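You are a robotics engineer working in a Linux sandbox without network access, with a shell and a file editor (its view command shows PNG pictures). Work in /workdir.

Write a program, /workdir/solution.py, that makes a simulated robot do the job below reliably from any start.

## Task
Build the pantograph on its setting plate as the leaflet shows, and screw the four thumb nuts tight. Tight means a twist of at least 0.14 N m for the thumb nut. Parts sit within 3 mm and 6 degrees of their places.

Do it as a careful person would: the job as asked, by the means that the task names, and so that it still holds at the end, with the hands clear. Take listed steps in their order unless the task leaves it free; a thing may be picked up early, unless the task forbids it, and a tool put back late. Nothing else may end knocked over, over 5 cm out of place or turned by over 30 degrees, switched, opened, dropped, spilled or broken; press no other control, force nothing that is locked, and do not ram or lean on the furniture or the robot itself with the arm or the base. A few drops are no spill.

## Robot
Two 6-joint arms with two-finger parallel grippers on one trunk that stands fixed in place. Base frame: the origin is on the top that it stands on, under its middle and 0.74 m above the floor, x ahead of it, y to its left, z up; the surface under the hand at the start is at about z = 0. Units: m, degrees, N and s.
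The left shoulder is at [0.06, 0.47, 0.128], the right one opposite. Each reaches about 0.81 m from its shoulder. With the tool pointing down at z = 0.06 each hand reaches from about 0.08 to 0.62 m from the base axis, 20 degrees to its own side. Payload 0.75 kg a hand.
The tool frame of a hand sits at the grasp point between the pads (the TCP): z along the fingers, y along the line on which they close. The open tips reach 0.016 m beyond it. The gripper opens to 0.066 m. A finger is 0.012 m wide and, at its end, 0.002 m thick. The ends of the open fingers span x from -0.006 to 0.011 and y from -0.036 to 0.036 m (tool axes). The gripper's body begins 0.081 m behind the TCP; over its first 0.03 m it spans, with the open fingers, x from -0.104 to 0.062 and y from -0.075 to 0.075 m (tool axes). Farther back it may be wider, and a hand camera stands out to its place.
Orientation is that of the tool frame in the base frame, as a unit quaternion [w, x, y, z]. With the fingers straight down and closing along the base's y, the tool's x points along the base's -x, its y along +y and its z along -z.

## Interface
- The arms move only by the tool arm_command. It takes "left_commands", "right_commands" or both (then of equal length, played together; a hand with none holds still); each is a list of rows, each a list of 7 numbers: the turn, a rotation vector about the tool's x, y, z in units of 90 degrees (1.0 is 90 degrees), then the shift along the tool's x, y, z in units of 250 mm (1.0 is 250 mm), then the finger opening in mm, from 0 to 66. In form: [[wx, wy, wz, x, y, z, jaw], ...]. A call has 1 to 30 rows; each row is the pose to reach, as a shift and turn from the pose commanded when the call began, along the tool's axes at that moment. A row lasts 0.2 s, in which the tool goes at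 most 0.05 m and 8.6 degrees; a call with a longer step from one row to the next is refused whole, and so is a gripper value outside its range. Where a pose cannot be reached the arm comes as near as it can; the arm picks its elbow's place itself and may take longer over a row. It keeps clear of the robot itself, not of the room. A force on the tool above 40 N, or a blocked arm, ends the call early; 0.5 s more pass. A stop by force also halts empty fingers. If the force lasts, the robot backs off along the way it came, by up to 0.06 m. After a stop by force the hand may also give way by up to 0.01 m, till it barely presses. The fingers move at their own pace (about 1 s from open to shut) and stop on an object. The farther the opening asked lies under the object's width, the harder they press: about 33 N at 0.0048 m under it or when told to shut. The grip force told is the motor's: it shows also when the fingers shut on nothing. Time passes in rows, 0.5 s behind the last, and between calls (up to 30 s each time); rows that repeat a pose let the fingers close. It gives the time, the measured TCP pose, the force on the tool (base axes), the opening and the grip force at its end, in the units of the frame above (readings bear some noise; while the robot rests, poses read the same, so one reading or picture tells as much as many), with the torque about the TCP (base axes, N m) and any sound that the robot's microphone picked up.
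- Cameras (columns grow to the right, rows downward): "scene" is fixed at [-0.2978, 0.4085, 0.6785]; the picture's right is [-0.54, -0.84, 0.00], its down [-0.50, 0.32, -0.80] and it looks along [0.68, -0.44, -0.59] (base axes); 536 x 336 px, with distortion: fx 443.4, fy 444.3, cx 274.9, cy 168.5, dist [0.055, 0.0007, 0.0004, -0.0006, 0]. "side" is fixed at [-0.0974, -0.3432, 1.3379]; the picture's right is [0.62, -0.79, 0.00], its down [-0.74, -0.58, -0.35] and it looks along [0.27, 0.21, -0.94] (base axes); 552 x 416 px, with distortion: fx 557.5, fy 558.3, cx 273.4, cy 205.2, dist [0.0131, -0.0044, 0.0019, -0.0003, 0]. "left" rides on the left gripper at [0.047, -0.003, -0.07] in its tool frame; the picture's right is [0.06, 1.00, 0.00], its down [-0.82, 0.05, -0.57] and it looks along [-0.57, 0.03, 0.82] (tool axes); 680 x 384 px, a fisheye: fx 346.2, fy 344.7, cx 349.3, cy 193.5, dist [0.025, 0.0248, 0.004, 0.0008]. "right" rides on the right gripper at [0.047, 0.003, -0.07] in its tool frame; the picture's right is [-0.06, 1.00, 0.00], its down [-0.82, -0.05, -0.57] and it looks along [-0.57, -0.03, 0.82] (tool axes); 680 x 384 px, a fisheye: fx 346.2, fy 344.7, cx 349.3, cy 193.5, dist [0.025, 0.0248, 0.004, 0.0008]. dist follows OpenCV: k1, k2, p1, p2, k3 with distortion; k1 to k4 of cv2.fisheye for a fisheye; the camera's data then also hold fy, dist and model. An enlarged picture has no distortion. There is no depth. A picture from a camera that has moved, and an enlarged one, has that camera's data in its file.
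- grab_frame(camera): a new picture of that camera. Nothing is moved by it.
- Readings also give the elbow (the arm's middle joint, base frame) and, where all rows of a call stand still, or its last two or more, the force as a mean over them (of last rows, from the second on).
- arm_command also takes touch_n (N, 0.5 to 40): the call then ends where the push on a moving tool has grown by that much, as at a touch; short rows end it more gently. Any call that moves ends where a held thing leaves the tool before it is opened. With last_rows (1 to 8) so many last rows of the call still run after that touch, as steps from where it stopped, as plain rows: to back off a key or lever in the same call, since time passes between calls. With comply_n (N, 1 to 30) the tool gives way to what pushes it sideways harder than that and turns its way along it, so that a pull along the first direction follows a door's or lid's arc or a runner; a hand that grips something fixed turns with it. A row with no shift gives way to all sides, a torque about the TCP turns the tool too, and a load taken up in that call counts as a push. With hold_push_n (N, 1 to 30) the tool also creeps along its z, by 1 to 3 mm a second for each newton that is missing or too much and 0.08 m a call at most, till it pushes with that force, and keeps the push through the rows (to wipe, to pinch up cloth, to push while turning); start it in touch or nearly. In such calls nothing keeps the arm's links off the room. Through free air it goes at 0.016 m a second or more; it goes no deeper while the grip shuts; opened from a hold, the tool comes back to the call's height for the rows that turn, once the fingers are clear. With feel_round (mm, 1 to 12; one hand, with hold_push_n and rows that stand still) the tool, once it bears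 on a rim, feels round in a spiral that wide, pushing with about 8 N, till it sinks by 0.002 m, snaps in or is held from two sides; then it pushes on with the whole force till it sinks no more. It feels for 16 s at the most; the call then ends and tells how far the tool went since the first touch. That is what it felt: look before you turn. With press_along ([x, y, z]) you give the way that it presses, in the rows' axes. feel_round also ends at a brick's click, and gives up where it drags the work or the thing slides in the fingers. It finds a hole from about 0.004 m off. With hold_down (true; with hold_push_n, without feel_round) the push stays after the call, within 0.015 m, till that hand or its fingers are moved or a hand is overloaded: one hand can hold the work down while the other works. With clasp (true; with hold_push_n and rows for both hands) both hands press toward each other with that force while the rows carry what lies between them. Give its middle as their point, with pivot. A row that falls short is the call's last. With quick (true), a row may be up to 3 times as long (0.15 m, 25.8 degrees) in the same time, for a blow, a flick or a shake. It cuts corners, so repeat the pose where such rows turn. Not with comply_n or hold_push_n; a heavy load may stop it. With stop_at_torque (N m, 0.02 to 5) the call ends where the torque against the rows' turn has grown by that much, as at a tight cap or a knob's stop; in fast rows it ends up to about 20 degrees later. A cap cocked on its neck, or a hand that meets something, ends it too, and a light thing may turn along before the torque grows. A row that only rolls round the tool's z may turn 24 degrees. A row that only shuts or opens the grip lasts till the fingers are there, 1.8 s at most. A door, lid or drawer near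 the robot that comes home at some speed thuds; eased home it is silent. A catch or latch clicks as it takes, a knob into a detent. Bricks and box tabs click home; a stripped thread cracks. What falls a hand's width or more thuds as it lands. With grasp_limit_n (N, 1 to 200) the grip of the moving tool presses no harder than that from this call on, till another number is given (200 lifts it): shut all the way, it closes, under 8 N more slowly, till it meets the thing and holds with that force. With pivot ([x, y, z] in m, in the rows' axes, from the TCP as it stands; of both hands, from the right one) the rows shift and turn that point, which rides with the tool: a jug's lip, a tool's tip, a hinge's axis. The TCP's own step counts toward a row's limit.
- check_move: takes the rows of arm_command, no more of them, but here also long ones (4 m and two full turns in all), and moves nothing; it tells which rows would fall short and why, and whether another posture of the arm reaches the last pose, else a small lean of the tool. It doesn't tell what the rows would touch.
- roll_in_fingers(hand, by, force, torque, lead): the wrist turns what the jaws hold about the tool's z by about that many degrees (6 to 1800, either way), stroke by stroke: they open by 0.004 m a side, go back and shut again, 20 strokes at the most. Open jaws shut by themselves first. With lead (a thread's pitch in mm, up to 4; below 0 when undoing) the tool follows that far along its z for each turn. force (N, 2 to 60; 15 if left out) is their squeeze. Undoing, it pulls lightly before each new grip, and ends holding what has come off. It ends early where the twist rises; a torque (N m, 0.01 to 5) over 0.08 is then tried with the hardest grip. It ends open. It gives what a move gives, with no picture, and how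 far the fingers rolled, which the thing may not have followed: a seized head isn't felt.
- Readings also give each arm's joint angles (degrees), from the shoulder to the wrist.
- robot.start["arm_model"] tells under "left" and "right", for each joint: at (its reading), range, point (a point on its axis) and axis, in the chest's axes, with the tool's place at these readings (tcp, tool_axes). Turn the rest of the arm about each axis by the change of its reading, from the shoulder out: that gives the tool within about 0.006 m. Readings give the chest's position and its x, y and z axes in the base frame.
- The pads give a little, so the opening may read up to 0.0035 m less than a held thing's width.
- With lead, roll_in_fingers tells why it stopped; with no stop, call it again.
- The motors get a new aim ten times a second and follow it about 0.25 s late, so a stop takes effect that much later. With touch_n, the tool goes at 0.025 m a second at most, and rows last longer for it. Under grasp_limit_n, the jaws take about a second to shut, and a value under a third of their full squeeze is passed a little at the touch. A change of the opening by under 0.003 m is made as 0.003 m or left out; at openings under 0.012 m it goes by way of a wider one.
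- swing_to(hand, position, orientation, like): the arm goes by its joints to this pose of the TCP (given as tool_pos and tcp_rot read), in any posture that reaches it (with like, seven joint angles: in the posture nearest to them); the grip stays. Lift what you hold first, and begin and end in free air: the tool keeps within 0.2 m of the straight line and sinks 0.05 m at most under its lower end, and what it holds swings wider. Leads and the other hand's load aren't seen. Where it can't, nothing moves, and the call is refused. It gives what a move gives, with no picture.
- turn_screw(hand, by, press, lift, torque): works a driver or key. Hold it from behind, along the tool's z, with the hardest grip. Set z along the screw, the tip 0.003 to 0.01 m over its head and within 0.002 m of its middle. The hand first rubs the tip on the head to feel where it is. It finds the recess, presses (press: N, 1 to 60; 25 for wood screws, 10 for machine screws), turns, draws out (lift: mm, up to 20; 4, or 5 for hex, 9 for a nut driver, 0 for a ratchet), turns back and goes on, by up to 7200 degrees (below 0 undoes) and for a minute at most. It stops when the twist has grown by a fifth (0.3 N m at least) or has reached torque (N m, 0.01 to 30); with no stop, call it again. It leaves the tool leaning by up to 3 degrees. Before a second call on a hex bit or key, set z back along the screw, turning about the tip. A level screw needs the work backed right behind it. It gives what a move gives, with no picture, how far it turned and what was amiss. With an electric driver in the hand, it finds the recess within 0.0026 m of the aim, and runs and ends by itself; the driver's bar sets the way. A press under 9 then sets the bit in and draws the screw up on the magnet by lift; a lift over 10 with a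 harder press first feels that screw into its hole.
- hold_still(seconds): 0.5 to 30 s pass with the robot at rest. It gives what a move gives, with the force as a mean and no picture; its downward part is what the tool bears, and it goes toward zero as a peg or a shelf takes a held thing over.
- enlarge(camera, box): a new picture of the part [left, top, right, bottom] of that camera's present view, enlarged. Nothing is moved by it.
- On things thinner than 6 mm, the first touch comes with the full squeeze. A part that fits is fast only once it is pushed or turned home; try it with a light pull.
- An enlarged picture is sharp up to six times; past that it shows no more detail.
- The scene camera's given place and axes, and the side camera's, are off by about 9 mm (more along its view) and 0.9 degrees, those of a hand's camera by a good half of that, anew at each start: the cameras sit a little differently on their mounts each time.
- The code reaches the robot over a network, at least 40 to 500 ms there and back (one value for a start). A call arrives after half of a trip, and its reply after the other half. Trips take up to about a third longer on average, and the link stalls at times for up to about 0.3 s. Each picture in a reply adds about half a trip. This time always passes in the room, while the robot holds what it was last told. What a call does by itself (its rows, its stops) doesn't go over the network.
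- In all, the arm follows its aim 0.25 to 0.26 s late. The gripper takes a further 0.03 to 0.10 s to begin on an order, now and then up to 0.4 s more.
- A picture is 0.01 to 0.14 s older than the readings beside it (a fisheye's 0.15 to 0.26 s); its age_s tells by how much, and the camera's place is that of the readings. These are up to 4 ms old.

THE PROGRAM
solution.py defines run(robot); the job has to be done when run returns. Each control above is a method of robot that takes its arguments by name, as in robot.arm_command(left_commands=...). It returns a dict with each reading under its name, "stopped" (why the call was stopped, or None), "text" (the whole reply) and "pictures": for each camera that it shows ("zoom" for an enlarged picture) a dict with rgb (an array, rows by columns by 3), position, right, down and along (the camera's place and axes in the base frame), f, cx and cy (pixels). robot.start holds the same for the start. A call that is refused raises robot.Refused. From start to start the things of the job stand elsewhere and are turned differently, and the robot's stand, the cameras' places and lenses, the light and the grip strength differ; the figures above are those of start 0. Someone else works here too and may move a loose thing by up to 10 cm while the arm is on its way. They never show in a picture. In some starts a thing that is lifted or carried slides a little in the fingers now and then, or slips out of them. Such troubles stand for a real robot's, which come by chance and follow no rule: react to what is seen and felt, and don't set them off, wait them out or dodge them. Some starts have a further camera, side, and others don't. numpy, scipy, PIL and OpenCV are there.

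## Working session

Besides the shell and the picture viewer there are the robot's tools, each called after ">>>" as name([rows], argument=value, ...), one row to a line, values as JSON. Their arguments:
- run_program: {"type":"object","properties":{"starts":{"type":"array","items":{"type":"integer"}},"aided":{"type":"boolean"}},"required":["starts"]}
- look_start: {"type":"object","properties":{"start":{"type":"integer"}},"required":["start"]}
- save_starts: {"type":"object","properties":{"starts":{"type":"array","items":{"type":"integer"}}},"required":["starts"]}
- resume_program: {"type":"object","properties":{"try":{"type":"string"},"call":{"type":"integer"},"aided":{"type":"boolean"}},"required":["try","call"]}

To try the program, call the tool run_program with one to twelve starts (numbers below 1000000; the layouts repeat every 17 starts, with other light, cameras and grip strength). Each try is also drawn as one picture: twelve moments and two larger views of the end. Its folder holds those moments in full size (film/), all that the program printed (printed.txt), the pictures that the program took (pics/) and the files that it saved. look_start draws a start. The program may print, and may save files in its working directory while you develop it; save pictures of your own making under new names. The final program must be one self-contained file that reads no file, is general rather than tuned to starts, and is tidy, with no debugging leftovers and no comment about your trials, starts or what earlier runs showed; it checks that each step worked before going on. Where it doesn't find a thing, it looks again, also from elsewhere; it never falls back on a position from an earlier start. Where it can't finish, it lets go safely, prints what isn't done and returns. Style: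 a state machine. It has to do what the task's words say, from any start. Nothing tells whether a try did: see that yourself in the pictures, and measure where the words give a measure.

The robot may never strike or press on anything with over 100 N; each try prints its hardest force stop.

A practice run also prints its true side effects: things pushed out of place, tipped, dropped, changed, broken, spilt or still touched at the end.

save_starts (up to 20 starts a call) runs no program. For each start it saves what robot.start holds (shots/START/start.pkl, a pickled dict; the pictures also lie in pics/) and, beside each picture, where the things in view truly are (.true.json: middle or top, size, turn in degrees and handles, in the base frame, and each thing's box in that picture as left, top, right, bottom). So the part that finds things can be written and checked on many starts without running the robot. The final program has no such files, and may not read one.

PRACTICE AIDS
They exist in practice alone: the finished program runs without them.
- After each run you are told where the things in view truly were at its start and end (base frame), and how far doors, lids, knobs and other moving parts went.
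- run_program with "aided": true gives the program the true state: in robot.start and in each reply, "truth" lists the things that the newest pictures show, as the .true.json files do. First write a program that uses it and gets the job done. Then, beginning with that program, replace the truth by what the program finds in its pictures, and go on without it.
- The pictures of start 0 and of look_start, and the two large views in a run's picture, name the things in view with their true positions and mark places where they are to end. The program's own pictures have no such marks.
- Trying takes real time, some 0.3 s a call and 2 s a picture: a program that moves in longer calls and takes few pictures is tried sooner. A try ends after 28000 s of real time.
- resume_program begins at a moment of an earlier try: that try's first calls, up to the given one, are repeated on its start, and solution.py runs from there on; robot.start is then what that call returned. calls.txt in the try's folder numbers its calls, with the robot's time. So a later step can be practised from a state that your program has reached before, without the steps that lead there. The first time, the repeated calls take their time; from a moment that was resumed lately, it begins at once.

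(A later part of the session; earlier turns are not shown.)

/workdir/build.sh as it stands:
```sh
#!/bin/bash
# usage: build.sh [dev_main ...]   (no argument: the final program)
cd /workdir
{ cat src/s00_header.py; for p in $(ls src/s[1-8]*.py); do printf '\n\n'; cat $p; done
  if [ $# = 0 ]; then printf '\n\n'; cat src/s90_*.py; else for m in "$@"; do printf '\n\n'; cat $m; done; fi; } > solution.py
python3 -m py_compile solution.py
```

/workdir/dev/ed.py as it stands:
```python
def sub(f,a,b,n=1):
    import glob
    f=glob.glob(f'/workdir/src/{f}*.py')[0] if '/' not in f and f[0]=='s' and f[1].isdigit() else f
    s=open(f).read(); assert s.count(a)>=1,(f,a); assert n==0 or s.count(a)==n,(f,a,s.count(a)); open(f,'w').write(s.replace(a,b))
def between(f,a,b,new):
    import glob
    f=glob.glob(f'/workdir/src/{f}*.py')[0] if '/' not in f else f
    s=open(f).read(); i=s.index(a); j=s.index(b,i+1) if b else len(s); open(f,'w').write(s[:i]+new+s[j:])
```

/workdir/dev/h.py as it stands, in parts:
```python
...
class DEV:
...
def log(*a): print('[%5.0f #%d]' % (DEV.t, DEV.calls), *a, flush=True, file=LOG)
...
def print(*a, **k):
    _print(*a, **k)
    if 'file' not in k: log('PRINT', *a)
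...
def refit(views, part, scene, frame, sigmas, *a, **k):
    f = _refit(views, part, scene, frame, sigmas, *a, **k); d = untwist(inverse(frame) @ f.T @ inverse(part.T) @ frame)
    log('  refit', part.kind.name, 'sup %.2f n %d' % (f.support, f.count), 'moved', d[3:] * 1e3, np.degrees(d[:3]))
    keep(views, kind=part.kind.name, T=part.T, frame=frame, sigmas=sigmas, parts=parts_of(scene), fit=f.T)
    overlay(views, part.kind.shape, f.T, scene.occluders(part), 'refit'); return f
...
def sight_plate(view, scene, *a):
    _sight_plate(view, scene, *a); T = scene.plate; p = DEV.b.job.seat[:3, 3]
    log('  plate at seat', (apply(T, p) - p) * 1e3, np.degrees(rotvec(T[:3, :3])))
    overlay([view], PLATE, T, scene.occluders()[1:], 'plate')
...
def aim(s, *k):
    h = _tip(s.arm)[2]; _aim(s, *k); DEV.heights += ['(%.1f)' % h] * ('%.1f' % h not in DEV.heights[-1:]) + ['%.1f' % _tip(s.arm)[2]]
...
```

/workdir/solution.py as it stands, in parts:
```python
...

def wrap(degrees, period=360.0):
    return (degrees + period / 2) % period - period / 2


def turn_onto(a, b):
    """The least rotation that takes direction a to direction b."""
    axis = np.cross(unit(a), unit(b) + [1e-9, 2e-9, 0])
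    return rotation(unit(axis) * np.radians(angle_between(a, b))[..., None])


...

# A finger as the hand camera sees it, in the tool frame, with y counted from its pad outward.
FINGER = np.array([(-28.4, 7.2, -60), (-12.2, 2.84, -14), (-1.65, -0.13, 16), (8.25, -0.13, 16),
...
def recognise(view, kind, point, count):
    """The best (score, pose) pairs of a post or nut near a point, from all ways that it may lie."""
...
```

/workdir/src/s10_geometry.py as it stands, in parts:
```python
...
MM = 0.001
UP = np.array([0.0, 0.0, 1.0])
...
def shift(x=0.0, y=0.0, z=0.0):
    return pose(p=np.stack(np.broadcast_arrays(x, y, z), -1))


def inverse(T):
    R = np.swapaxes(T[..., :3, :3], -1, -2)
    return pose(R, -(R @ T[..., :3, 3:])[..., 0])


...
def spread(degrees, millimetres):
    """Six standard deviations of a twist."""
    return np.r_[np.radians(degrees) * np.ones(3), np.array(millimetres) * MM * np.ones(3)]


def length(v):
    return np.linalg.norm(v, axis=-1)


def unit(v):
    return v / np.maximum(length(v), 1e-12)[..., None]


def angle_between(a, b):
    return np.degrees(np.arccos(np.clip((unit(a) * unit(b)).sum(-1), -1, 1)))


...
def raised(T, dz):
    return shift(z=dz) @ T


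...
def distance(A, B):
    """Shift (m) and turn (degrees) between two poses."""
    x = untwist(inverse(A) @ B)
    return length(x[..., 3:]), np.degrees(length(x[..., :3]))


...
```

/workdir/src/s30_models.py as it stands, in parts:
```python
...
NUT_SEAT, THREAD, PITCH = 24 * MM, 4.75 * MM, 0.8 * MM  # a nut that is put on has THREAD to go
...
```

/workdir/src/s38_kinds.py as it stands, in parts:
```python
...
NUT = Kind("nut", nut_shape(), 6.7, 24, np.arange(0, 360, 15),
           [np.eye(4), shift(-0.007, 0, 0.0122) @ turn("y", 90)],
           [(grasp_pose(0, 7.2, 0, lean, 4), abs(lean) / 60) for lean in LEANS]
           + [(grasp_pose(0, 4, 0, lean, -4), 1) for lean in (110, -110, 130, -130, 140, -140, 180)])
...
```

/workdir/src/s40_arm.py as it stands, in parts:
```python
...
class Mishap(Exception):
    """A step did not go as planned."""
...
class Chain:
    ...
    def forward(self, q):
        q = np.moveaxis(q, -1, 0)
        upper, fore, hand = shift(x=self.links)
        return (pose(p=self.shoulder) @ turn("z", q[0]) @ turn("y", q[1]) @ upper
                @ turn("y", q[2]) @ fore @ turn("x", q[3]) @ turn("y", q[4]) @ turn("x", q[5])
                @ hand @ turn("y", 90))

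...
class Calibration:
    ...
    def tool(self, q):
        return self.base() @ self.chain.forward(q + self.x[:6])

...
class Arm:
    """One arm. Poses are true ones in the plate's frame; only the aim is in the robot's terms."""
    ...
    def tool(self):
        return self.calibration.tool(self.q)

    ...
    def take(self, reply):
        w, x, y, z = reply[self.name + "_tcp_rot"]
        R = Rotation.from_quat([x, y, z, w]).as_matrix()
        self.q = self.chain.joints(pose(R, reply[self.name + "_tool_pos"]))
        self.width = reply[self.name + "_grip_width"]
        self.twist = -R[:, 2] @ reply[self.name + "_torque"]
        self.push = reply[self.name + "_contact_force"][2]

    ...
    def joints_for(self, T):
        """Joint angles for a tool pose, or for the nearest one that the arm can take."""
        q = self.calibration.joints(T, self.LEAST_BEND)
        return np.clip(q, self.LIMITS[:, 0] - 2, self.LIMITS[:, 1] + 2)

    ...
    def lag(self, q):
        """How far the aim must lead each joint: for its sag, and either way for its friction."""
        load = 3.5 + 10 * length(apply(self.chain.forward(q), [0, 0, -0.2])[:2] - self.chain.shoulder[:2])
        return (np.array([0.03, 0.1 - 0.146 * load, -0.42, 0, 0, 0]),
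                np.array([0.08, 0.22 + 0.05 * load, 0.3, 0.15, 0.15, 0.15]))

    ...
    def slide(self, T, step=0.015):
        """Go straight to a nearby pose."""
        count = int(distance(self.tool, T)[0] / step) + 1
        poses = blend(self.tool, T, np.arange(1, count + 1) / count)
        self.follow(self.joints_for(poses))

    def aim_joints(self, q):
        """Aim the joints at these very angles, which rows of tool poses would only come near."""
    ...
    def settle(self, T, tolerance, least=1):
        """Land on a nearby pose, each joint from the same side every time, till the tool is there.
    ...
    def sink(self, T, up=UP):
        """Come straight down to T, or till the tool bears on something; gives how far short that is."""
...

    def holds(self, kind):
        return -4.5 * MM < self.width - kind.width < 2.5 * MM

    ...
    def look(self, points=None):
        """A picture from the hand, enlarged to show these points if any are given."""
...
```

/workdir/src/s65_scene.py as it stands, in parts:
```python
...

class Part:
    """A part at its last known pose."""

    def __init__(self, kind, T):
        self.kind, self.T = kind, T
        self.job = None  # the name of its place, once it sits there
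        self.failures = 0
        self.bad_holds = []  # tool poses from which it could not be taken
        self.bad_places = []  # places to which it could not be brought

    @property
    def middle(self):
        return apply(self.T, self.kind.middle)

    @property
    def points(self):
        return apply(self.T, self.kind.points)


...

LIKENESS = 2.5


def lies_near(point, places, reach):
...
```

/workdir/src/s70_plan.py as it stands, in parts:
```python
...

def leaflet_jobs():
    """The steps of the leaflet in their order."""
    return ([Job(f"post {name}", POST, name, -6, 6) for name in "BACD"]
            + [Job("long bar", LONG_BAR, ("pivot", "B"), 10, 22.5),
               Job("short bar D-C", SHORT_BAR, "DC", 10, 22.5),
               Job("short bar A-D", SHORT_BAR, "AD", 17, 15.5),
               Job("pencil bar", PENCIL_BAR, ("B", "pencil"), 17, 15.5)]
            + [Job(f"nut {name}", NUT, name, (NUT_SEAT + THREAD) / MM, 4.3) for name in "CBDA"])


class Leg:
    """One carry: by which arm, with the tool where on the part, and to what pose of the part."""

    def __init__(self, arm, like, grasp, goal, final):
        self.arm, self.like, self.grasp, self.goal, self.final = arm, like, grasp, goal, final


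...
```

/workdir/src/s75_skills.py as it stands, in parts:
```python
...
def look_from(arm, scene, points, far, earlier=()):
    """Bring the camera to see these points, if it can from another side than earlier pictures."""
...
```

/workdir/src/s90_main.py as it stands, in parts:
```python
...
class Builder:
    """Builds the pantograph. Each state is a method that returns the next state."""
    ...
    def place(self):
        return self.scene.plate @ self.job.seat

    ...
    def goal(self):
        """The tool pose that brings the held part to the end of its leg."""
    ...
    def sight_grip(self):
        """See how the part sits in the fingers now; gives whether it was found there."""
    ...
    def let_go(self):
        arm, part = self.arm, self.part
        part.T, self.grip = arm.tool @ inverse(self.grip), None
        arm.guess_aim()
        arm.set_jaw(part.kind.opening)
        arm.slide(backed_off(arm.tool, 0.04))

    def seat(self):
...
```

View /workdir/tmp/a.png

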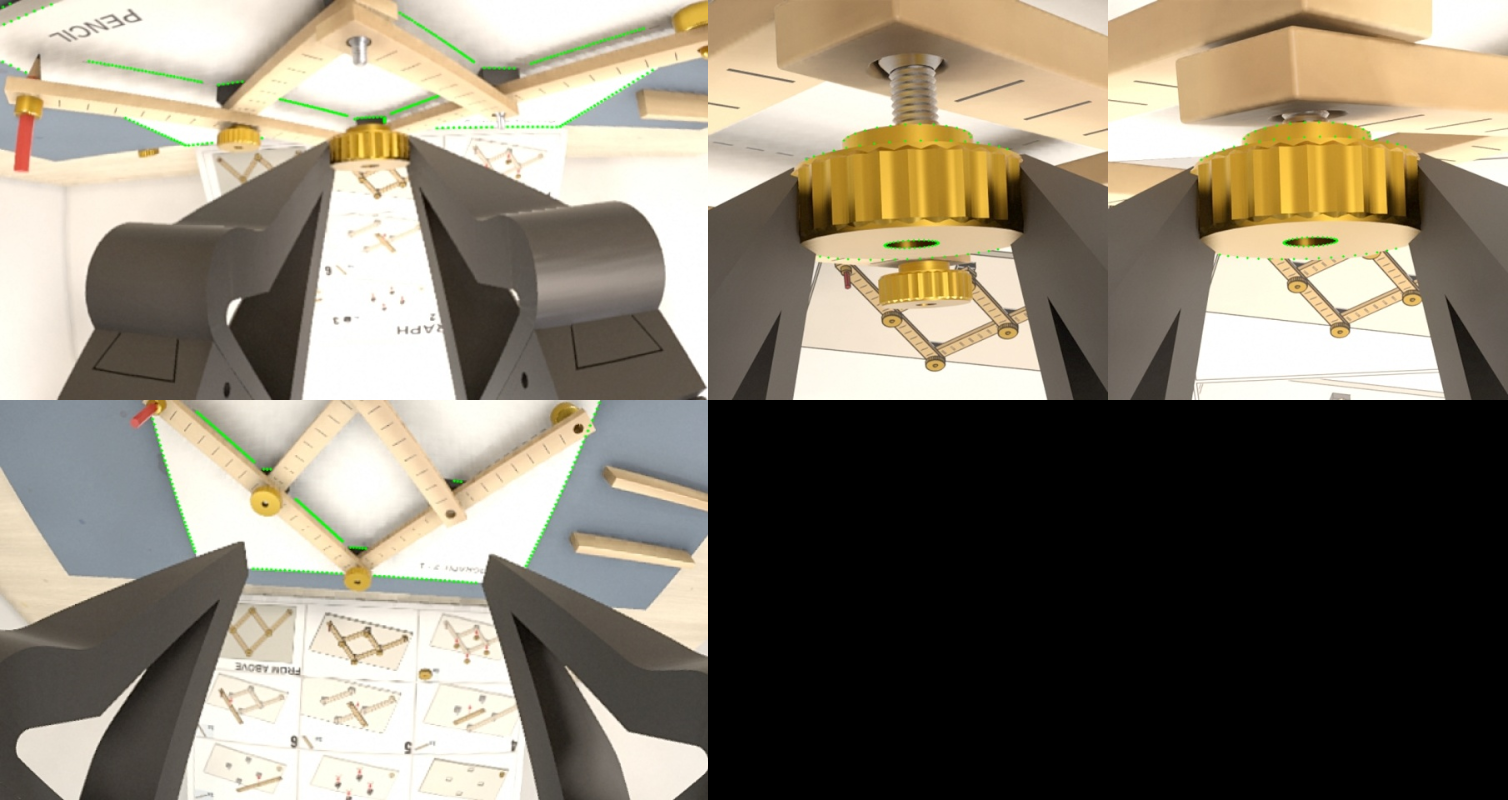

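```bash
cd /workdir && cat > tmp/e.py <<'EOF'
exec(open('/workdir/dev/ed.py').read())
sub('s40','''    def holds(self, kind):''','''    def feel_round(self, radius):
        """Push lightly down and feel round in a spiral, till what the hand holds sinks in."""
        here, lower = self.chain.forward(self.joints_for(raised(self.tool, np.array([0, -5 * MM]))))
        down = unit((lower - here)[:3, 3]) @ self.aim[:3, :3]
        rows = [[0, 0, 0, 0, 0, 0, self.jaw / MM]] * 3
        self.take(self.robot.arm_command(**{self.name + "_commands": rows}, hold_push_n=6,
                                         feel_round=radius / MM, press_along=down.tolist()))
        self.aim_joints(self.q + self.lag(self.q)[0])

    def holds(self, kind):''')
EOF
python3 tmp/e.py; cat > dev/x.py <<'EOF'
DEV.file, DEV.call, DEV.first = '047_start88/state_0745_seat.pkl', 754, 'test'
def test(b):
    a = b.arm; g = b.goal()
    def rep(t): print(t, 'off', (a.tool - g)[:3, 3] * 1e3, 'F', DEV.last.get(a.name + '_contact_force') if DEV.last else '', 't', DEV.t)
    rep('start')
    _aj = a.aim_joints
    def aj(q): print(DEV.last['text'][:420], DEV.last['stopped']); rep('felt'); _aj(q)
    a.aim_joints = aj
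    a.feel_round(3 * MM); del a.aim_joints; rep('eased')
    b.sight_grip(); print('part', (b.part.T - b.place)[:3, 3] * 1e3)
    b.let_go(); DEV.stop = lambda b, s: s != 'verify'
    return b.verify
Builder.test = test
EOF
./build.sh src/s90_main.py dev/h.py dev/x.py; sed -n 750,757p runs/047_start88/calls.txt
```

```text
750 1162.3 s swing_to
751 1163.3 s swing_to
752 1164.2 s swing_to
753 1165.1 s swing_to
754 1166.0 s swing_to
755 1166.2 s enlarge
756 1167.8 s arm_command
757 1168.0 s enlarge
```

>>> resume_program(try="047_start88", call=754)

```text
start 88: the program ran to its end; ended at 1182 s after 10 calls; force stops 0; side effects: none; picture: runs/048_start88/film.png
truly, at the start (base frame, m): long bar middle [0.324, 0.316, 0.035], turned 3.0 degrees; short bar middle [0.328, 0.221, 0.035], turned 3.0 degrees; pencil bar middle [0.314, 0.268, 0.043], turned 3.0 degrees; short bar middle [0.322, 0.364, 0.035], turned 3.0 degrees; joint post middle [0.435, -0.392, 0.028], turned 90.0 degrees; joint post middle [0.199, -0.061, 0.028], turned 101.0 degrees; joint post middle [0.368, -0.337, 0.028], turned 115.0 degrees; joint post middle [0.419, -0.27, 0.028], turned 174.0 degrees; thumb nut middle [0.295, -0.384, 0.015], turned -36.0 degrees; thumb nut middle [0.158, -0.3, 0.006], turned 147.0 degrees; thumb nut middle [0.509, -0.264, 0.008], turned -67.0 degrees; thumb nut middle [0.354, -0.45, 0.006], turned 159.0 degrees; setting plate middle [0.338, -0.013, 0.026], turned -87.0 degrees; pantograph board middle [0.338, -0.013, 0.016], turned -87.0 degrees; pantograph leaflet middle [0.604, 0.007, 0.133], turned -87.0 degrees
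truly, at the end (base frame, m): long bar middle [0.335, 0.062, 0.035], turned -39.0 degrees; short bar middle [0.298, -0.052, 0.034], turned -40.0 degrees; pencil bar middle [0.341, -0.089, 0.05], turned -136.0 degrees; short bar middle [0.295, 0.023, 0.041], turned -135.0 degrees; joint post middle [0.256, -0.017, 0.034], turned -177.0 degrees; joint post middle [0.422, -0.01, 0.034], turned 91.0 degrees; joint post middle [0.335, 0.062, 0.034], turned -177.0 degrees; joint post middle [0.342, -0.088, 0.034], turned -179.0 degrees; thumb nut middle [0.342, -0.088, 0.051], turned -3.0 degrees; thumb nut middle [0.422, -0.01, 0.051], turned 88.0 degrees; thumb nut middle [0.509, -0.264, 0.008], turned -67.0 degrees; thumb nut middle [0.256, -0.017, 0.056], turned -65.0 degrees; setting plate middle [0.338, -0.013, 0.026], turned -87.0 degrees; pantograph board middle [0.338, -0.013, 0.016], turned -87.0 degrees; pantograph leaflet middle [0.604, 0.007, 0.133], turned -87.0 degrees
start off [ 0.2  -0.38  5.41] F  t 1158.5
time_s: 1168.7
left_tool_pos: [0.2975, 0.5015, 0.2531]
left_tcp_rot: [0.004, -0.002, 1.0, -0.01]
left_contact_force: [-1.5, -0.1, 0.8]
left_mean force: [3.52, 0.3, 1.73]
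left_torque: [0.11, 0.15, 0.01]
left_grip_width: 0.0659
left_grip_force: 0.1
left_joint angles: [-8.5, -22.7, 0.0, 107.9, 1.1, 94.4, -8.3]
left_elbow: [-0.0001, 0.461, 0.428]
right_tool_pos: [0.2468, -0.0225, 0.0586]
right_tcp_rot: [0.426, 0.019, 0.9 stopped in row 3 (right hand): it sank and bears again, or is held from two sides; the commanded pose is now the measured one
felt off [-1.   -0.27 -6.99] F [-0.2, -4.5, 1.5] t 1168.7
eased off [-1.1  -0.27 -6.99] F [0.1, -4.5, 0.7] t 1169.6
part [-0.86 -0.13  1.14]
Not done: nut D, nut A
```

```bash
cd /workdir && cut -c1-200 runs/048_start88/log.txt | grep -v -E "^(left|right)_"; H=330 ./mont runs/048_start88/o*refit.jpg
```

```text
[ 1158 #754] restored /workdir/runs/047_start88/state_0745_seat.pkl key (3, 7.5)
[ 1158 #754] test nut D right w 21.8
[ 1158 #754] PRINT start off [ 0.2  -0.38  5.41] F  t 1158.5
[ 1169 #755] PRINT time_s: 1168.7
[ 1169 #755] PRINT felt off [-1.   -0.27 -6.99] F [-0.2, -4.5, 1.5] t 1168.7
[ 1170 #756] PRINT eased off [-1.1  -0.27 -6.99] F [0.1, -4.5, 0.7] t 1169.6
[ 1170 #757]   refit nut sup 0.67 n 81 moved [-6.77 -0.   -4.25] [ 0.12  4.88 -0.16]
[ 1170 #757] PRINT part [-0.86 -0.13  1.14]
[ 1170 #757]   letgo [-0.86 -0.13  1.14]
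[ 1173 #759] verify nut D right w 35.5
[ 1176 #761]   plate at seat [ 0.73  0.3  -0.72] [-0.06  0.07 -0.25]
[ 1182 #764]   plate at seat [ 0.09 -0.17 -0.27] [-0.   -0.14  0.12]
[ 1182 #764]   refit nut sup 0.62 n 186 moved [0.5  0.13 1.31] [-0.66  1.57  0.  ]
[ 1182 #764] dev stop
[ 1182 #764] PRINT Not done: nut D, nut A
[ 1182 #764] end; cpu 3
```

View /workdir/tmp/a.png

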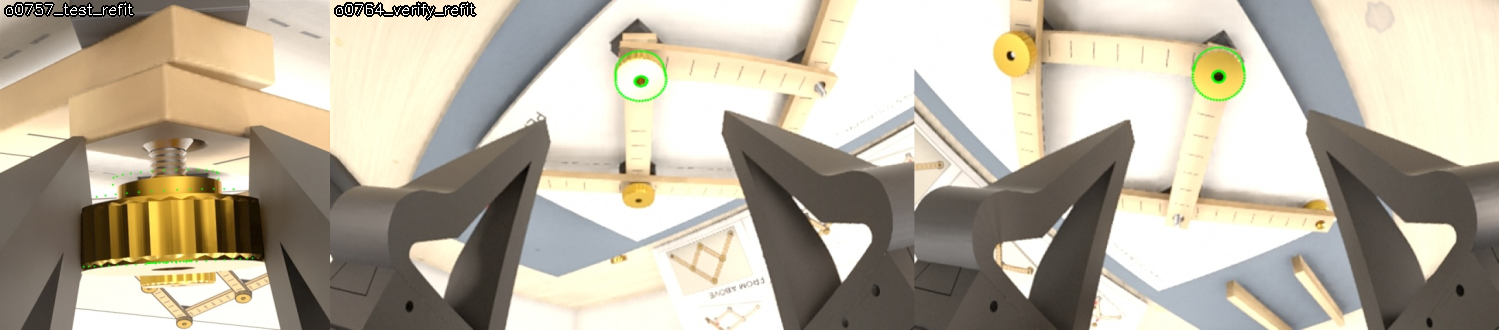

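```bash
cd /workdir && sed -i "1s/.*/DEV.file, DEV.call, DEV.first = '047_start265\/state_0802_seat.pkl', 810, 'test'/; s/DEV.last\['text'\]\[:420\]/[l for l in DEV.last['text'].split(chr(10)) if 'grip' in l or not l.startswith(('left_','right_','chest'))]/; s/^    rep('start')/    b.sight_grip(); g = b.goal(); rep('start')/" dev/x.py && ./build.sh src/s90_main.py dev/h.py dev/x.py
```

```text
(no output)
```

>>> resume_program(try="047_start265", call=810)

```text
start 265: the program ran to its end; ended at 1446 s after 11 calls; force stops 0; side effects: none; picture: runs/049_start265/film.png
truly, at the start (base frame, m): long bar middle [0.373, 0.336, 0.035], turned -5.0 degrees; short bar middle [0.365, 0.241, 0.035], turned -5.0 degrees; pencil bar middle [0.434, 0.275, 0.041], turned -5.0 degrees; short bar middle [0.378, 0.384, 0.035], turned -5.0 degrees; joint post middle [0.249, -0.425, 0.011], turned 10.0 degrees; joint post middle [0.252, -0.188, 0.028], turned -133.0 degrees; joint post middle [0.428, -0.402, 0.028], turned 95.0 degrees; joint post middle [0.453, -0.356, 0.028], turned -25.0 degrees; thumb nut middle [0.133, -0.3, 0.006], turned 21.0 degrees; thumb nut middle [0.217, -0.289, 0.015], turned 75.0 degrees; thumb nut middle [0.171, -0.142, 0.01], turned -63.0 degrees; thumb nut middle [0.183, -0.2, 0.015], turned 153.0 degrees; setting plate middle [0.343, 0.007, 0.026], turned -95.0 degrees; pantograph board middle [0.343, 0.007, 0.016], turned -95.0 degrees; pantograph leaflet middle [0.61, -0.005, 0.133], turned -94.0 degrees
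truly, at the end (base frame, m): long bar middle [0.35, 0.081, 0.035], turned -47.0 degrees; short bar middle [0.299, -0.027, 0.034], turned -47.0 degrees; pencil bar middle [0.336, -0.068, 0.05], turned -143.0 degrees; short bar middle [0.305, 0.047, 0.041], turned -143.0 degrees; joint post middle [0.261, 0.014, 0.034], turned -95.0 degrees; joint post middle [0.426, 0.0, 0.034], turned -97.0 degrees; joint post middle [0.337, -0.067, 0.034], turned 175.0 degrees; joint post middle [0.35, 0.081, 0.034], turned 85.0 degrees; thumb nut middle [0.2, 0.01, 0.02], turned 30.0 degrees; thumb nut middle [0.426, 0.0, 0.051], turned 19.0 degrees; thumb nut middle [0.17, -0.143, 0.009], turned -62.0 degrees; thumb nut middle [0.337, -0.067, 0.051], turned 152.0 degrees; setting plate middle [0.343, 0.007, 0.026], turned -95.0 degrees; pantograph board middle [0.343, 0.007, 0.016], turned -95.0 degrees; pantograph leaflet middle [0.61, -0.005, 0.133], turned -94.0 degrees
start off [1.34 2.74 2.6 ] F None t 1404.6
['time_s: 1430.8', 'left_grip_width: 0.0656', 'left_grip_force: 0.0', 'right_grip_width: 0.0235', 'right_grip_force: 0.4', "right joints allow a turn about the tool's z of: [120.0, -220.0]", 'the right tool went since the first touch: [-0.0043, 0.0017, -0.011]'] None
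felt off [-2.87  4.27 -8.47] F [1.6, 5.7, 8.8] t 1430.8
eased off [-2.88  4.37 -8.16] F [2.9, 7.6, 4.9] t 1431.9
part [-2.87  4.56 -8.16]
verify: the nut D does not sit in its place
Not done: nut D, nut A
```

```bash
cd /workdir && sed -i "s/^    a = b.arm; g = b.goal()/    a = b.arm; a.jaw = 0; g = b.goal()/" dev/x.py && ./build.sh src/s90_main.py dev/h.py dev/x.py; H=380 ./mont runs/047_start265/o0803_seat_refit.jpg runs/047_start265/o0804_seat_plate.jpg runs/047_start265/o0811_seat_refit.jpg
```

```text
(no output)
```

>>> resume_program(try="047_start265", call=810)

```text
start 265: the program ran to its end; ended at 1448 s after 11 calls; force stops 0; side effects: none; picture: runs/050_start265/film.png
truly, at the start (base frame, m): long bar middle [0.373, 0.336, 0.035], turned -5.0 degrees; short bar middle [0.365, 0.241, 0.035], turned -5.0 degrees; pencil bar middle [0.434, 0.275, 0.041], turned -5.0 degrees; short bar middle [0.378, 0.384, 0.035], turned -5.0 degrees; joint post middle [0.249, -0.425, 0.011], turned 10.0 degrees; joint post middle [0.252, -0.188, 0.028], turned -133.0 degrees; joint post middle [0.428, -0.402, 0.028], turned 95.0 degrees; joint post middle [0.453, -0.356, 0.028], turned -25.0 degrees; thumb nut middle [0.133, -0.3, 0.006], turned 21.0 degrees; thumb nut middle [0.217, -0.289, 0.015], turned 75.0 degrees; thumb nut middle [0.171, -0.142, 0.01], turned -63.0 degrees; thumb nut middle [0.183, -0.2, 0.015], turned 153.0 degrees; setting plate middle [0.343, 0.007, 0.026], turned -95.0 degrees; pantograph board middle [0.343, 0.007, 0.016], turned -95.0 degrees; pantograph leaflet middle [0.61, -0.005, 0.133], turned -94.0 degrees
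truly, at the end (base frame, m): long bar middle [0.35, 0.083, 0.035], turned -47.0 degrees; short bar middle [0.298, -0.026, 0.034], turned -47.0 degrees; pencil bar middle [0.335, -0.067, 0.05], turned -144.0 degrees; short bar middle [0.305, 0.049, 0.041], turned -143.0 degrees; joint post middle [0.26, 0.015, 0.034], turned -95.0 degrees; joint post middle [0.426, 0.0, 0.034], turned -97.0 degrees; joint post middle [0.336, -0.067, 0.034], turned 175.0 degrees; joint post middle [0.35, 0.082, 0.034], turned 85.0 degrees; thumb nut middle [0.26, 0.015, 0.056], turned -39.0 degrees; thumb nut middle [0.426, 0.0, 0.051], turned 19.0 degrees; thumb nut middle [0.17, -0.143, 0.009], turned -61.0 degrees; thumb nut middle [0.336, -0.067, 0.051], turned 152.0 degrees; setting plate middle [0.343, 0.007, 0.026], turned -95.0 degrees; pantograph board middle [0.343, 0.007, 0.016], turned -95.0 degrees; pantograph leaflet middle [0.61, -0.005, 0.133], turned -94.0 degrees
start off [1.3  2.74 2.66] F None t 1404.6
['time_s: 1431.2', 'left_grip_width: 0.0656', 'left_grip_force: 0.0', 'right_grip_width: 0.0232', 'right_grip_force: 32.7', "right joints allow a turn about the tool's z of: [120.0, -220.0]", 'the right tool went since the first touch: [-0.0003, -0.0029, -0.0052]'] None
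felt off [ 1.48  0.22 -2.58] F [9.3, 15.6, 8.8] t 1431.2
eased off [ 1.49  0.12 -2.49] F [1.1, 2.9, 3.0] t 1432.2
part [1.28 0.38 0.19]
Not done: nut D, nut A
```

View /workdir/tmp/a.png

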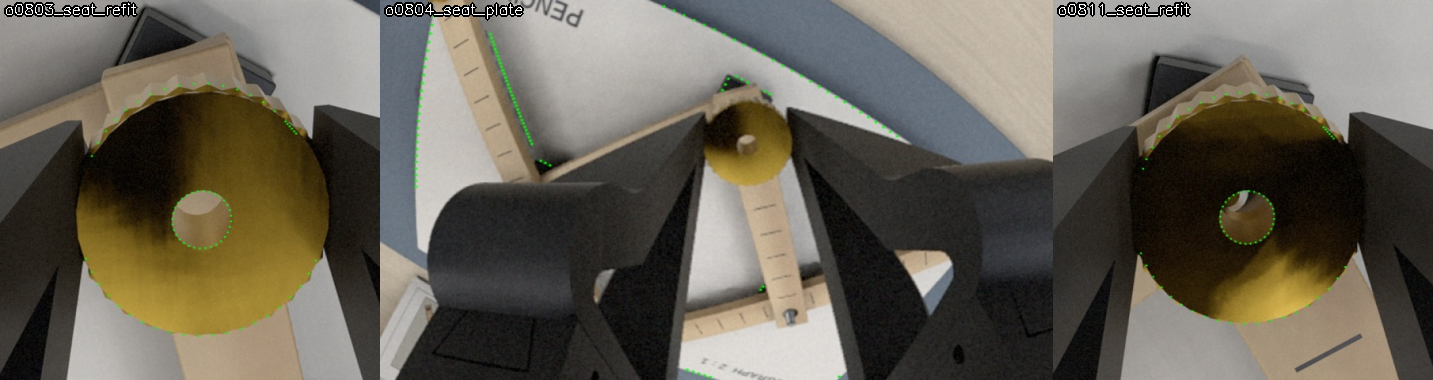

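```bash
cd /workdir; python3 - <<'EOF'
import glob,re,numpy as np
out={}
for f in sorted(glob.glob('/workdir/runs/04[4-7]_*/log.txt')):
    st=job=None
    for l in open(f):
        m=re.match(r'\[ *\d+ #\d+\] (\w+) (.*) (left|right) w ',l)
        if m: st,job=m.group(1),m.group(2); n=0
        if '   sink' in l and st=='seat':
            z=float(l.split(' j2')[0].split(',')[-1]); n+=1
            if n==1: out.setdefault(job.split()[0] if 'bar' not in job else 'bar',[]).append(z)
for k,v in out.items(): print(k,len(v),np.sort(v)[::-1][:30])
EOF
```

```text
post 80 [5.6 5.3 5.  4.9 4.  2.4 1.8 1.6 1.5 1.4 1.  1.  0.9 0.9 0.9 0.8 0.8 0.7
 0.7 0.7 0.7 0.7 0.7 0.6 0.6 0.6 0.6 0.6 0.5 0.5]
bar 80 [0.7 0.6 0.6 0.6 0.6 0.6 0.5 0.5 0.5 0.5 0.5 0.5 0.5 0.4 0.4 0.4 0.4 0.4
 0.4 0.4 0.4 0.4 0.4 0.4 0.4 0.4 0.4 0.4 0.3 0.3]
nut 83 [8.6 5.7 5.6 4.5 4.2 3.  2.6 2.6 2.  1.9 1.8 1.7 1.6 1.3 1.  0.9 0.9 0.8
 0.8 0.7 0.7 0.7 0.7 0.7 0.7 0.7 0.7 0.7 0.7 0.7]
```

```bash
cd /workdir && cat > tmp/e.py <<'EOF'
exec(open('/workdir/dev/ed.py').read())
between('s90','    def seat(self):','    def sight_nut','''    def seat(self):
        """Lower the held part into its place; where it doesn't go in, try again a little aside."""
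        arm, job = self.arm, self.job
        for x, y in ((0, 0), (0, 0), (1.5, 0), (-1.5, 0), (0, 1.5), (0, -1.5)):
            if not self.sight_grip():
                raise Mishap(f"the {job.name} does not sit in the fingers as it should")
            sight_plate(arm.look(), self.scene)
            goal = shift(x * MM, y * MM) @ self.goal()
            arm.settle(raised(goal, job.depth + 4 * MM), 0.5 * MM)
            if arm.sink(goal) > 1.5 * MM and job.kind is NUT:
                arm.feel_round(4 * MM)  # a nut that is lifted again may catch its stud and pull it up
            self.sight_grip()
            off = (self.part.T - self.place)[:3, 3]
            if off[2] < max(job.depth - 2.5 * MM, 0.7 * job.depth) and length(off[:2]) < 6 * MM:
                self.let_go()
                return self.verify
            arm.slide(raised(arm.tool, job.depth + 0.02 - off[2]))
        raise Mishap(f"the {job.name} does not go into its place")

    def verify(self):
        """Look from two sides at the part that was let go in its place."""
        part, job, scene, views, eyes = self.part, self.job, self.scene, [], []
        part.T = scene.plate @ job.nearest_seat(inverse(scene.plate) @ part.T)
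        job.part, part.job = part, job.name
        for _ in range(2):
            look_from(self.arm, scene, part.points, 0.22 if part.kind.is_bar else 0.15, views)
            views.append(self.arm.look())
            sight_plate(views[-1], scene, part)
            eyes.append(inverse(scene.plate) @ views[-1].pose)
        views[0].pose = scene.plate @ eyes[0]
        fit = refit(views, part, scene, part.T, spread(3, 2))
        part.T = fit.T
        seen = fit.support > (0.45 if job.kind is NUT else 0.55)  # glare can hide much of a nut's rim
        if seen and job.takes(inverse(scene.plate) @ part.T):
            return self.accept
        job.doubted = job.screwed > 0 and not job.doubted  # a nut that was turned gets a second look
        if not job.doubted:
            job.reopen()
        raise Mishap(f"the {job.name} does not sit in its place")

    def accept(self):
        """Count the part as placed. A nut is done when it is tight and has come down as far as it should."""
        job, part = self.job, self.part
        job.part, part.job, job.doubted = part, job.name, False
        sunk = (self.place - part.T)[2, 3]
        if job.kind is NUT and abs(sunk - job.screwed) > 2 * MM:
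            job.screwed, job.tight = np.clip(sunk, 0, THREAD), False
        job.done = job.kind is not NUT or job.tight
        return self.choose if job.done else self.reach_nut

''')
between('s70','        self.part, self.done = None, False','class Leg','''        self.part, self.done, self.doubted = None, False, False
        self.screwed, self.met, self.tight = 0.0, False, False

    def reopen(self):
        self.part.job = self.part = None
        self.screwed, self.met, self.tight = 0.0, False, False

    def nearest_seat(self, T):
        """Of the poses in which the part looks alike in its place, the one nearest to T."""
        seats = raised(self.seat @ self.kind.likes, -self.screwed)
        return seats[distance(seats, T)[1].argmin()]

    def takes(self, T):
        """Whether a part at T is in its place. A nut may be anywhere on its stud, and lean on it."""
        if self.kind is NUT:
            off = T[:3, 3] - self.seat[:3, 3]
            return (length(off[:2]) < 3.5 * MM and -THREAD - 3 * MM < off[2] < 3 * MM
                    and angle_between(T[:3, 2], UP) < 12)
        far, turned = distance(self.nearest_seat(T), T)
        return far < 2 * MM and turned < 4


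''')
EOF
python3 tmp/e.py; cat > dev/x.py <<'EOF'
DEV.file, DEV.call, DEV.first = '047_start88/state_0745_seat.pkl', 754, 'test'
def test(b):
    a = b.arm; a.jaw = 0; b.sight_grip(); g = b.goal()
    for i in range(3):
        a.feel_round(4 * MM)
        b.sight_grip(); print('part', (b.part.T - b.place)[:3, 3] * 1e3)
    b.let_go()
    return b.verify
Builder.test = test
EOF
cat >> dev/h.py <<'EOF'
_feel = Arm.feel_round
def feel_round(a, r):
    p, t, _aj = a.tool[:3, 3], DEV.t, a.aim_joints
    def aj(q): print('  felt', (a.tool[:3, 3] - p) * 1e3, 'in %.0f s' % (DEV.t - t), DEV.last[a.name + '_contact_force'], (DEV.last['stopped'] or '')[30:90]); _aj(q)
    a.aim_joints = aj
    try: _feel(a, r)
    finally: del a.aim_joints
Arm.feel_round = feel_round
EOF
./build.sh src/s90_main.py dev/h.py dev/x.py
```

```text
(no output)
```

>>> resume_program(try="047_start88", call=754)

```text
start 88: the program crashed; ended at 1166 s after 0 calls; force stops 0; side effects: panto nut3 is still touched; picture: runs/051_start88/film.png
truly, at the start (base frame, m): long bar middle [0.324, 0.316, 0.035], turned 3.0 degrees; short bar middle [0.328, 0.221, 0.035], turned 3.0 degrees; pencil bar middle [0.314, 0.268, 0.043], turned 3.0 degrees; short bar middle [0.322, 0.364, 0.035], turned 3.0 degrees; joint post middle [0.435, -0.392, 0.028], turned 90.0 degrees; joint post middle [0.199, -0.061, 0.028], turned 101.0 degrees; joint post middle [0.368, -0.337, 0.028], turned 115.0 degrees; joint post middle [0.419, -0.27, 0.028], turned 174.0 degrees; thumb nut middle [0.295, -0.384, 0.015], turned -36.0 degrees; thumb nut middle [0.158, -0.3, 0.006], turned 147.0 degrees; thumb nut middle [0.509, -0.264, 0.008], turned -67.0 degrees; thumb nut middle [0.354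, -0.45, 0.006], turned 159.0 degrees; setting plate middle [0.338, -0.013, 0.026], turned -87.0 degrees; pantograph board middle [0.338, -0.013, 0.016], turned -87.0 degrees; pantograph leaflet middle [0.604, 0.007, 0.133], turned -87.0 degrees
truly, at the end (base frame, m): long bar middle [0.335, 0.061, 0.035], turned -40.0 degrees; short bar middle [0.298, -0.053, 0.035], turned -40.0 degrees; pencil bar middle [0.341, -0.089, 0.05], turned -136.0 degrees; short bar middle [0.295, 0.022, 0.043], turned -136.0 degrees; joint post middle [0.254, -0.017, 0.034], turned -177.0 degrees; joint post middle [0.422, -0.01, 0.034], turned 91.0 degrees; joint post middle [0.335, 0.062, 0.034], turned -177.0 degrees; joint post middle [0.342, -0.088, 0.034], turned -179.0 degrees; thumb nut middle [0.342, -0.088, 0.051], turned -3.0 degrees; thumb nut middle [0.422, -0.01, 0.051], turned 88.0 degrees; thumb nut middle [0.509, -0.264, 0.008], turned -67.0 degrees; thumb nut middle [0.254, -0.017, 0.056], turned -65.0 degrees; setting plate middle [0.338, -0.013, 0.026], turned -87.0 degrees; pantograph board middle [0.338, -0.013, 0.016], turned -87.0 degrees; pantograph leaflet middle [0.604, 0.007, 0.133], turned -87.0 degrees
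Traceback (most recent call last):
  File "solution.py", line 2202, in run
    if robot.start['time_s'] > 0: b, state = restore(robot)
                                             ~~~~~~~^^^^^^^
  File "solution.py", line 2142, in restore
    for old, new in zip(best[1].jobs, leaflet_jobs()): old.__dict__ = {**new.__dict__, **old.__dict__, **({} if old.part else dict(seat=new.seat, depth=new.depth))}
                                      ^^^^^^^^^^^^
NameError: name 'leaflet_jobs' is not defined. Did you mean: 'leaflet_slab'?
```

```bash
cd /workdir && python3 - <<'EOF'
exec(open('/workdir/dev/ed.py').read())
s=open('/workdir/old/src_ctx7/s70_plan.py').read(); part=s[s.index('def leaflet_jobs'):s.index('class Leg')]
sub('s70','class Leg:',part+'class Leg:')
import cv2
im=cv2.imread('/workdir/runs/051_start88/film.png'); print(im.shape)
EOF
./build.sh src/s90_main.py dev/h.py dev/x.py; ls runs/051_start88/film; python3 - <<'EOF'
import cv2
im=cv2.imread('/workdir/runs/051_start88/film.png'); h=im.shape[0]
cv2.imwrite('/workdir/tmp/a.png',im[int(h*.55):])
EOF
```

```text
(1000, 1280, 3)
00_1165s.png
01_1165s.png
02_1165s.png
03_1165s.png
04_1165s.png
05_1165s.png
06_1166s.png
07_1166s.png
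08_1166s.png
09_1166s.png
10_1166s.png
11_1166s.png
```

View /workdir/tmp/a.png

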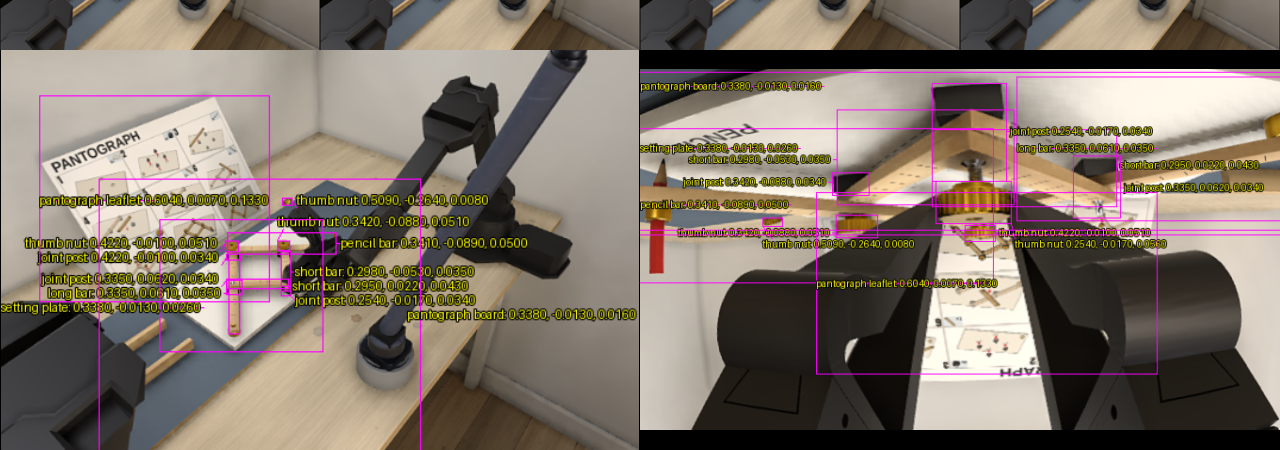

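>>> resume_program(try="047_start88", call=754)

```text
start 88: the program ran to its end; ended at 1614 s after 223 calls; force stops 0; side effects: none; picture: runs/052_start88/film.png
truly, at the start (base frame, m): long bar middle [0.324, 0.316, 0.035], turned 3.0 degrees; short bar middle [0.328, 0.221, 0.035], turned 3.0 degrees; pencil bar middle [0.314, 0.268, 0.043], turned 3.0 degrees; short bar middle [0.322, 0.364, 0.035], turned 3.0 degrees; joint post middle [0.435, -0.392, 0.028], turned 90.0 degrees; joint post middle [0.199, -0.061, 0.028], turned 101.0 degrees; joint post middle [0.368, -0.337, 0.028], turned 115.0 degrees; joint post middle [0.419, -0.27, 0.028], turned 174.0 degrees; thumb nut middle [0.295, -0.384, 0.015], turned -36.0 degrees; thumb nut middle [0.158, -0.3, 0.006], turned 147.0 degrees; thumb nut middle [0.509, -0.264, 0.008], turned -67.0 degrees; thumb nut middle [0.354, -0.45, 0.006], turned 159.0 degrees; setting plate middle [0.338, -0.013, 0.026], turned -87.0 degrees; pantograph board middle [0.338, -0.013, 0.016], turned -87.0 degrees; pantograph leaflet middle [0.604, 0.007, 0.133], turned -87.0 degrees
truly, at the end (base frame, m): long bar middle [0.336, 0.061, 0.035], turned -40.0 degrees; short bar middle [0.298, -0.053, 0.034], turned -40.0 degrees; pencil bar middle [0.342, -0.089, 0.05], turned -135.0 degrees; short bar middle [0.295, 0.022, 0.041], turned -136.0 degrees; joint post middle [0.255, -0.017, 0.034], turned -179.0 degrees; joint post middle [0.422, -0.009, 0.034], turned 91.0 degrees; joint post middle [0.335, 0.062, 0.034], turned -180.0 degrees; joint post middle [0.342, -0.088, 0.034], turned -178.0 degrees; thumb nut middle [0.342, -0.088, 0.051], turned -2.0 degrees; thumb nut middle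 [0.422, -0.009, 0.051], turned 88.0 degrees; thumb nut middle [0.335, 0.062, 0.051], turned -14.0 degrees; thumb nut middle [0.255, -0.017, 0.051], turned -57.0 degrees
  felt [ 1.27 -3.61 -3.4 ] in 25 s [-0.6, 9.6, 7.7] 
part [ 9.1  -1.89 -0.74]
  felt [-0.87 -2.27 -2.03] in 18 s [0.6, -1.9, 9.9] 
part [10.15 -3.04 -0.23]
  felt [-0.16 -2.04 -3.2 ] in 18 s [-0.2, 0.5, 10.1] 
part [ 9.67 -3.81  0.89]
The pantograph is built and its nuts are tight.
```

```bash
cd /workdir && head -22 runs/052_start88/log.txt | cut -c1-150; H=300 ./mont runs/052_start88/o075*refit.jpg runs/052_start88/o076[0-5]*refit.jpg
```

```text
[ 1158 #754] restored /workdir/runs/047_start88/state_0745_seat.pkl key (3, 7.5)
[ 1158 #754] test nut D right w 21.8
[ 1158 #755]   refit nut sup 0.75 n 80 moved [-0.67  0.2   1.75] [ 0.07 -0.29 -0.1 ]
[ 1184 #756] PRINT   felt [ 1.27 -3.61 -3.4 ] in 25 s [-0.6, 9.6, 7.7] 
[ 1184 #758]   refit nut sup 0.68 n 82 moved [-3.06 -0.05  7.58] [ 0.18 10.88 -0.24]
[ 1184 #758] PRINT part [ 9.1  -1.89 -0.74]
[ 1203 #759] PRINT   felt [-0.87 -2.27 -2.03] in 18 s [0.6, -1.9, 9.9] 
[ 1204 #761]   refit nut sup 0.76 n 80 moved [-2.21 -0.06 -0.21] [ 0.09 -1.25 -0.05]
[ 1204 #761] PRINT part [10.15 -3.04 -0.23]
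[ 1222 #762] PRINT   felt [-0.16 -2.04 -3.2 ] in 18 s [-0.2, 0.5, 10.1] 
[ 1223 #764]   refit nut sup 0.88 n 78 moved [-2.05  0.09 -2.85] [-0.21 -2.74  0.17]
[ 1223 #764] PRINT part [ 9.67 -3.81  0.89]
[ 1223 #764]   letgo [ 9.67 -3.81  0.89]
[ 1226 #766] verify nut D right w 35.5
[ 1229 #768]   plate at seat [ 0.92 -0.74 -0.17] [ 0.02 -0.   -0.06]
[ 1235 #771]   plate at seat [ 0.83 -0.59 -0.41] [0.25 0.12 0.25]
[ 1235 #771]   refit nut sup 0.62 n 186 moved [0.02 0.22 1.18] [-1.78  1.49 -0.  ]
[ 1235 #771] accept nut D right w 65.6
[ 1235 #771] reach_nut nut D right w 65.6
[ 1244 #774]   refit nut sup 0.89 n 93 moved [-0.21 -0.73  0.16] [0.02 0.   0.  ]
[ 1250 #780]   settle 1.4,0.1,2.2 -0.7,0.1,1.1 0.4,0.5,0.5 j2 63 rot [ 0.03 -0.01 -0.2 ] F [1.7, 1.7, 2.5]
[ 1254 #785]   sink 0.3,-0.0,12.5 0.5,0.2,9.2 0.4,0.1,5.7 0.6,0.3,1.7 0.3,0.2,0.5 j2 64 rot [ 0.03  0.01 -0.13] F [-0.1, 1.5, 3.7]
```

View /workdir/tmp/a.png

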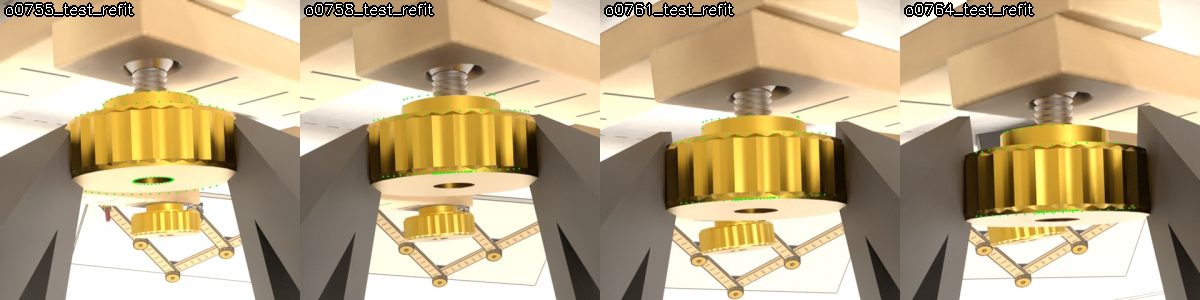

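```bash
cd /workdir && cat > src/s00_header.py <<'EOF'
"""Builds the pantograph on its setting plate and screws its four thumb nuts tight.

The order is the leaflet's: posts, long bar, short bars, pencil bar, nuts. Everything is found with
the hand cameras, by fitting the outlines of the kit's parts to the pictures. The states of Builder:

    find_plate > survey > choose                  calibrate both arms, list the loose parts
    choose > inspect > pick > carry > seat > verify > accept > choose
                              carry > set_down > choose       for a new grip or the other arm
    accept > reach_nut > turn_nut <> turn_back > leave_nut > verify       for a nut
    search, find_plate_again                      where something is not where it was
    recover > put_away or lower                   after any mishap
    choose > retire                               when all is done, or a step cannot be done
"""

import cv2
import numpy as np
from scipy.optimize import least_squares
from scipy.spatial.transform import Rotation
EOF
cat > tmp/e.py <<'EOF'
exec(open('/workdir/dev/ed.py').read())
between('s10','def wrap(','def turn_onto','')
between('s65','\n\nLIKENESS = 2.5',None,'')
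sub('s65','''class Part:''','''LIKENESS = 2.5  # the least score of recognise() that counts as seeing a part


def lies_near(point, places, reach):
    return any(length((place - point)[:2]) < reach for place in places)


class Part:''')
sub('s35','# A finger as the hand','''# ---------------------------------------------------------------- the hand and how it holds parts

# A finger as the hand''')
for name,doc in dict(
  use='Go on with this arm, once the other one is out of the way.',
  find_plate_again='Look for the plate from farther off, with the other arm.',
  search='Look for a missing part, from where it was last seen out over the whole table.',
  pick='Look at the part once more from close by, then grip it and lift it.',
  set_down='Lay the held part on free ground, to be taken up anew.',
  retire='Take the hand that worked last well clear.').items():
    import re,glob
    f=glob.glob('/workdir/src/s90*')[0]; s=open(f).read()
    s,n=re.subn(r'(    def %s\(self[^)]*\):\n)'%name, lambda m:m.group(1)+'        """%s"""\n'%doc, s); assert n==1,name
    open(f,'w').write(s)
sub('s70','''        self.screwed, self.met, self.tight = 0.0, False, False

    def reopen''','''        self.screwed, self.met, self.tight = 0.0, False, False  # met: the last stroke met resistance

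    def reopen''')
EOF
python3 tmp/e.py; ./build.sh; tail -5 src/s65_scene.py; wc -l solution.py; grep -n -i -E "\b(trial|start [0-9]|debug|truth|log\()" solution.py; cp solution.py old/final_v1.py; cp -r src old/src_v1; for s in 4103 5214 6325 7436 8547 9658 10769 11870 12981 13092 14203 15314; do echo -n "$s:$((s%17)) "; done
```

```text
        seated = [part for part in self.parts if part.job and part.kind.is_bar]
        for kind, T in find_bars(views, [(part.kind.shape, part.T, 0.3 * MM) for part in seated]):
            same = [part for part in self.parts if part.kind.is_bar and overlap(kind, T, part.kind, part.T)]
            if not any(part.job for part in same):
                self.parts = [part for part in self.parts if part not in same] + [Part(kind, T)]
2129 solution.py
191:            self.blurred[sigma] = np.log(smooth + 20.0)
1132:            light[region] -= np.percentile(light[region], 65) + np.log(share)
1230:    trials = []
1235:            trials.append(fit_shape(views, kind.shape, best_pose(other, kind.shape, poses, 8), (8, 6, 4), others))
1236:    fits = [fit_shape(views, kind.shape, fit.T, (4, 3, 3, 3), others) for fit in sorted(trials, key=merit)[-5:]]
4103:6 5214:12 6325:1 7436:7 8547:13 9658:2 10769:8 11870:4 12981:10 13092:2 14203:8 15314:14 
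```

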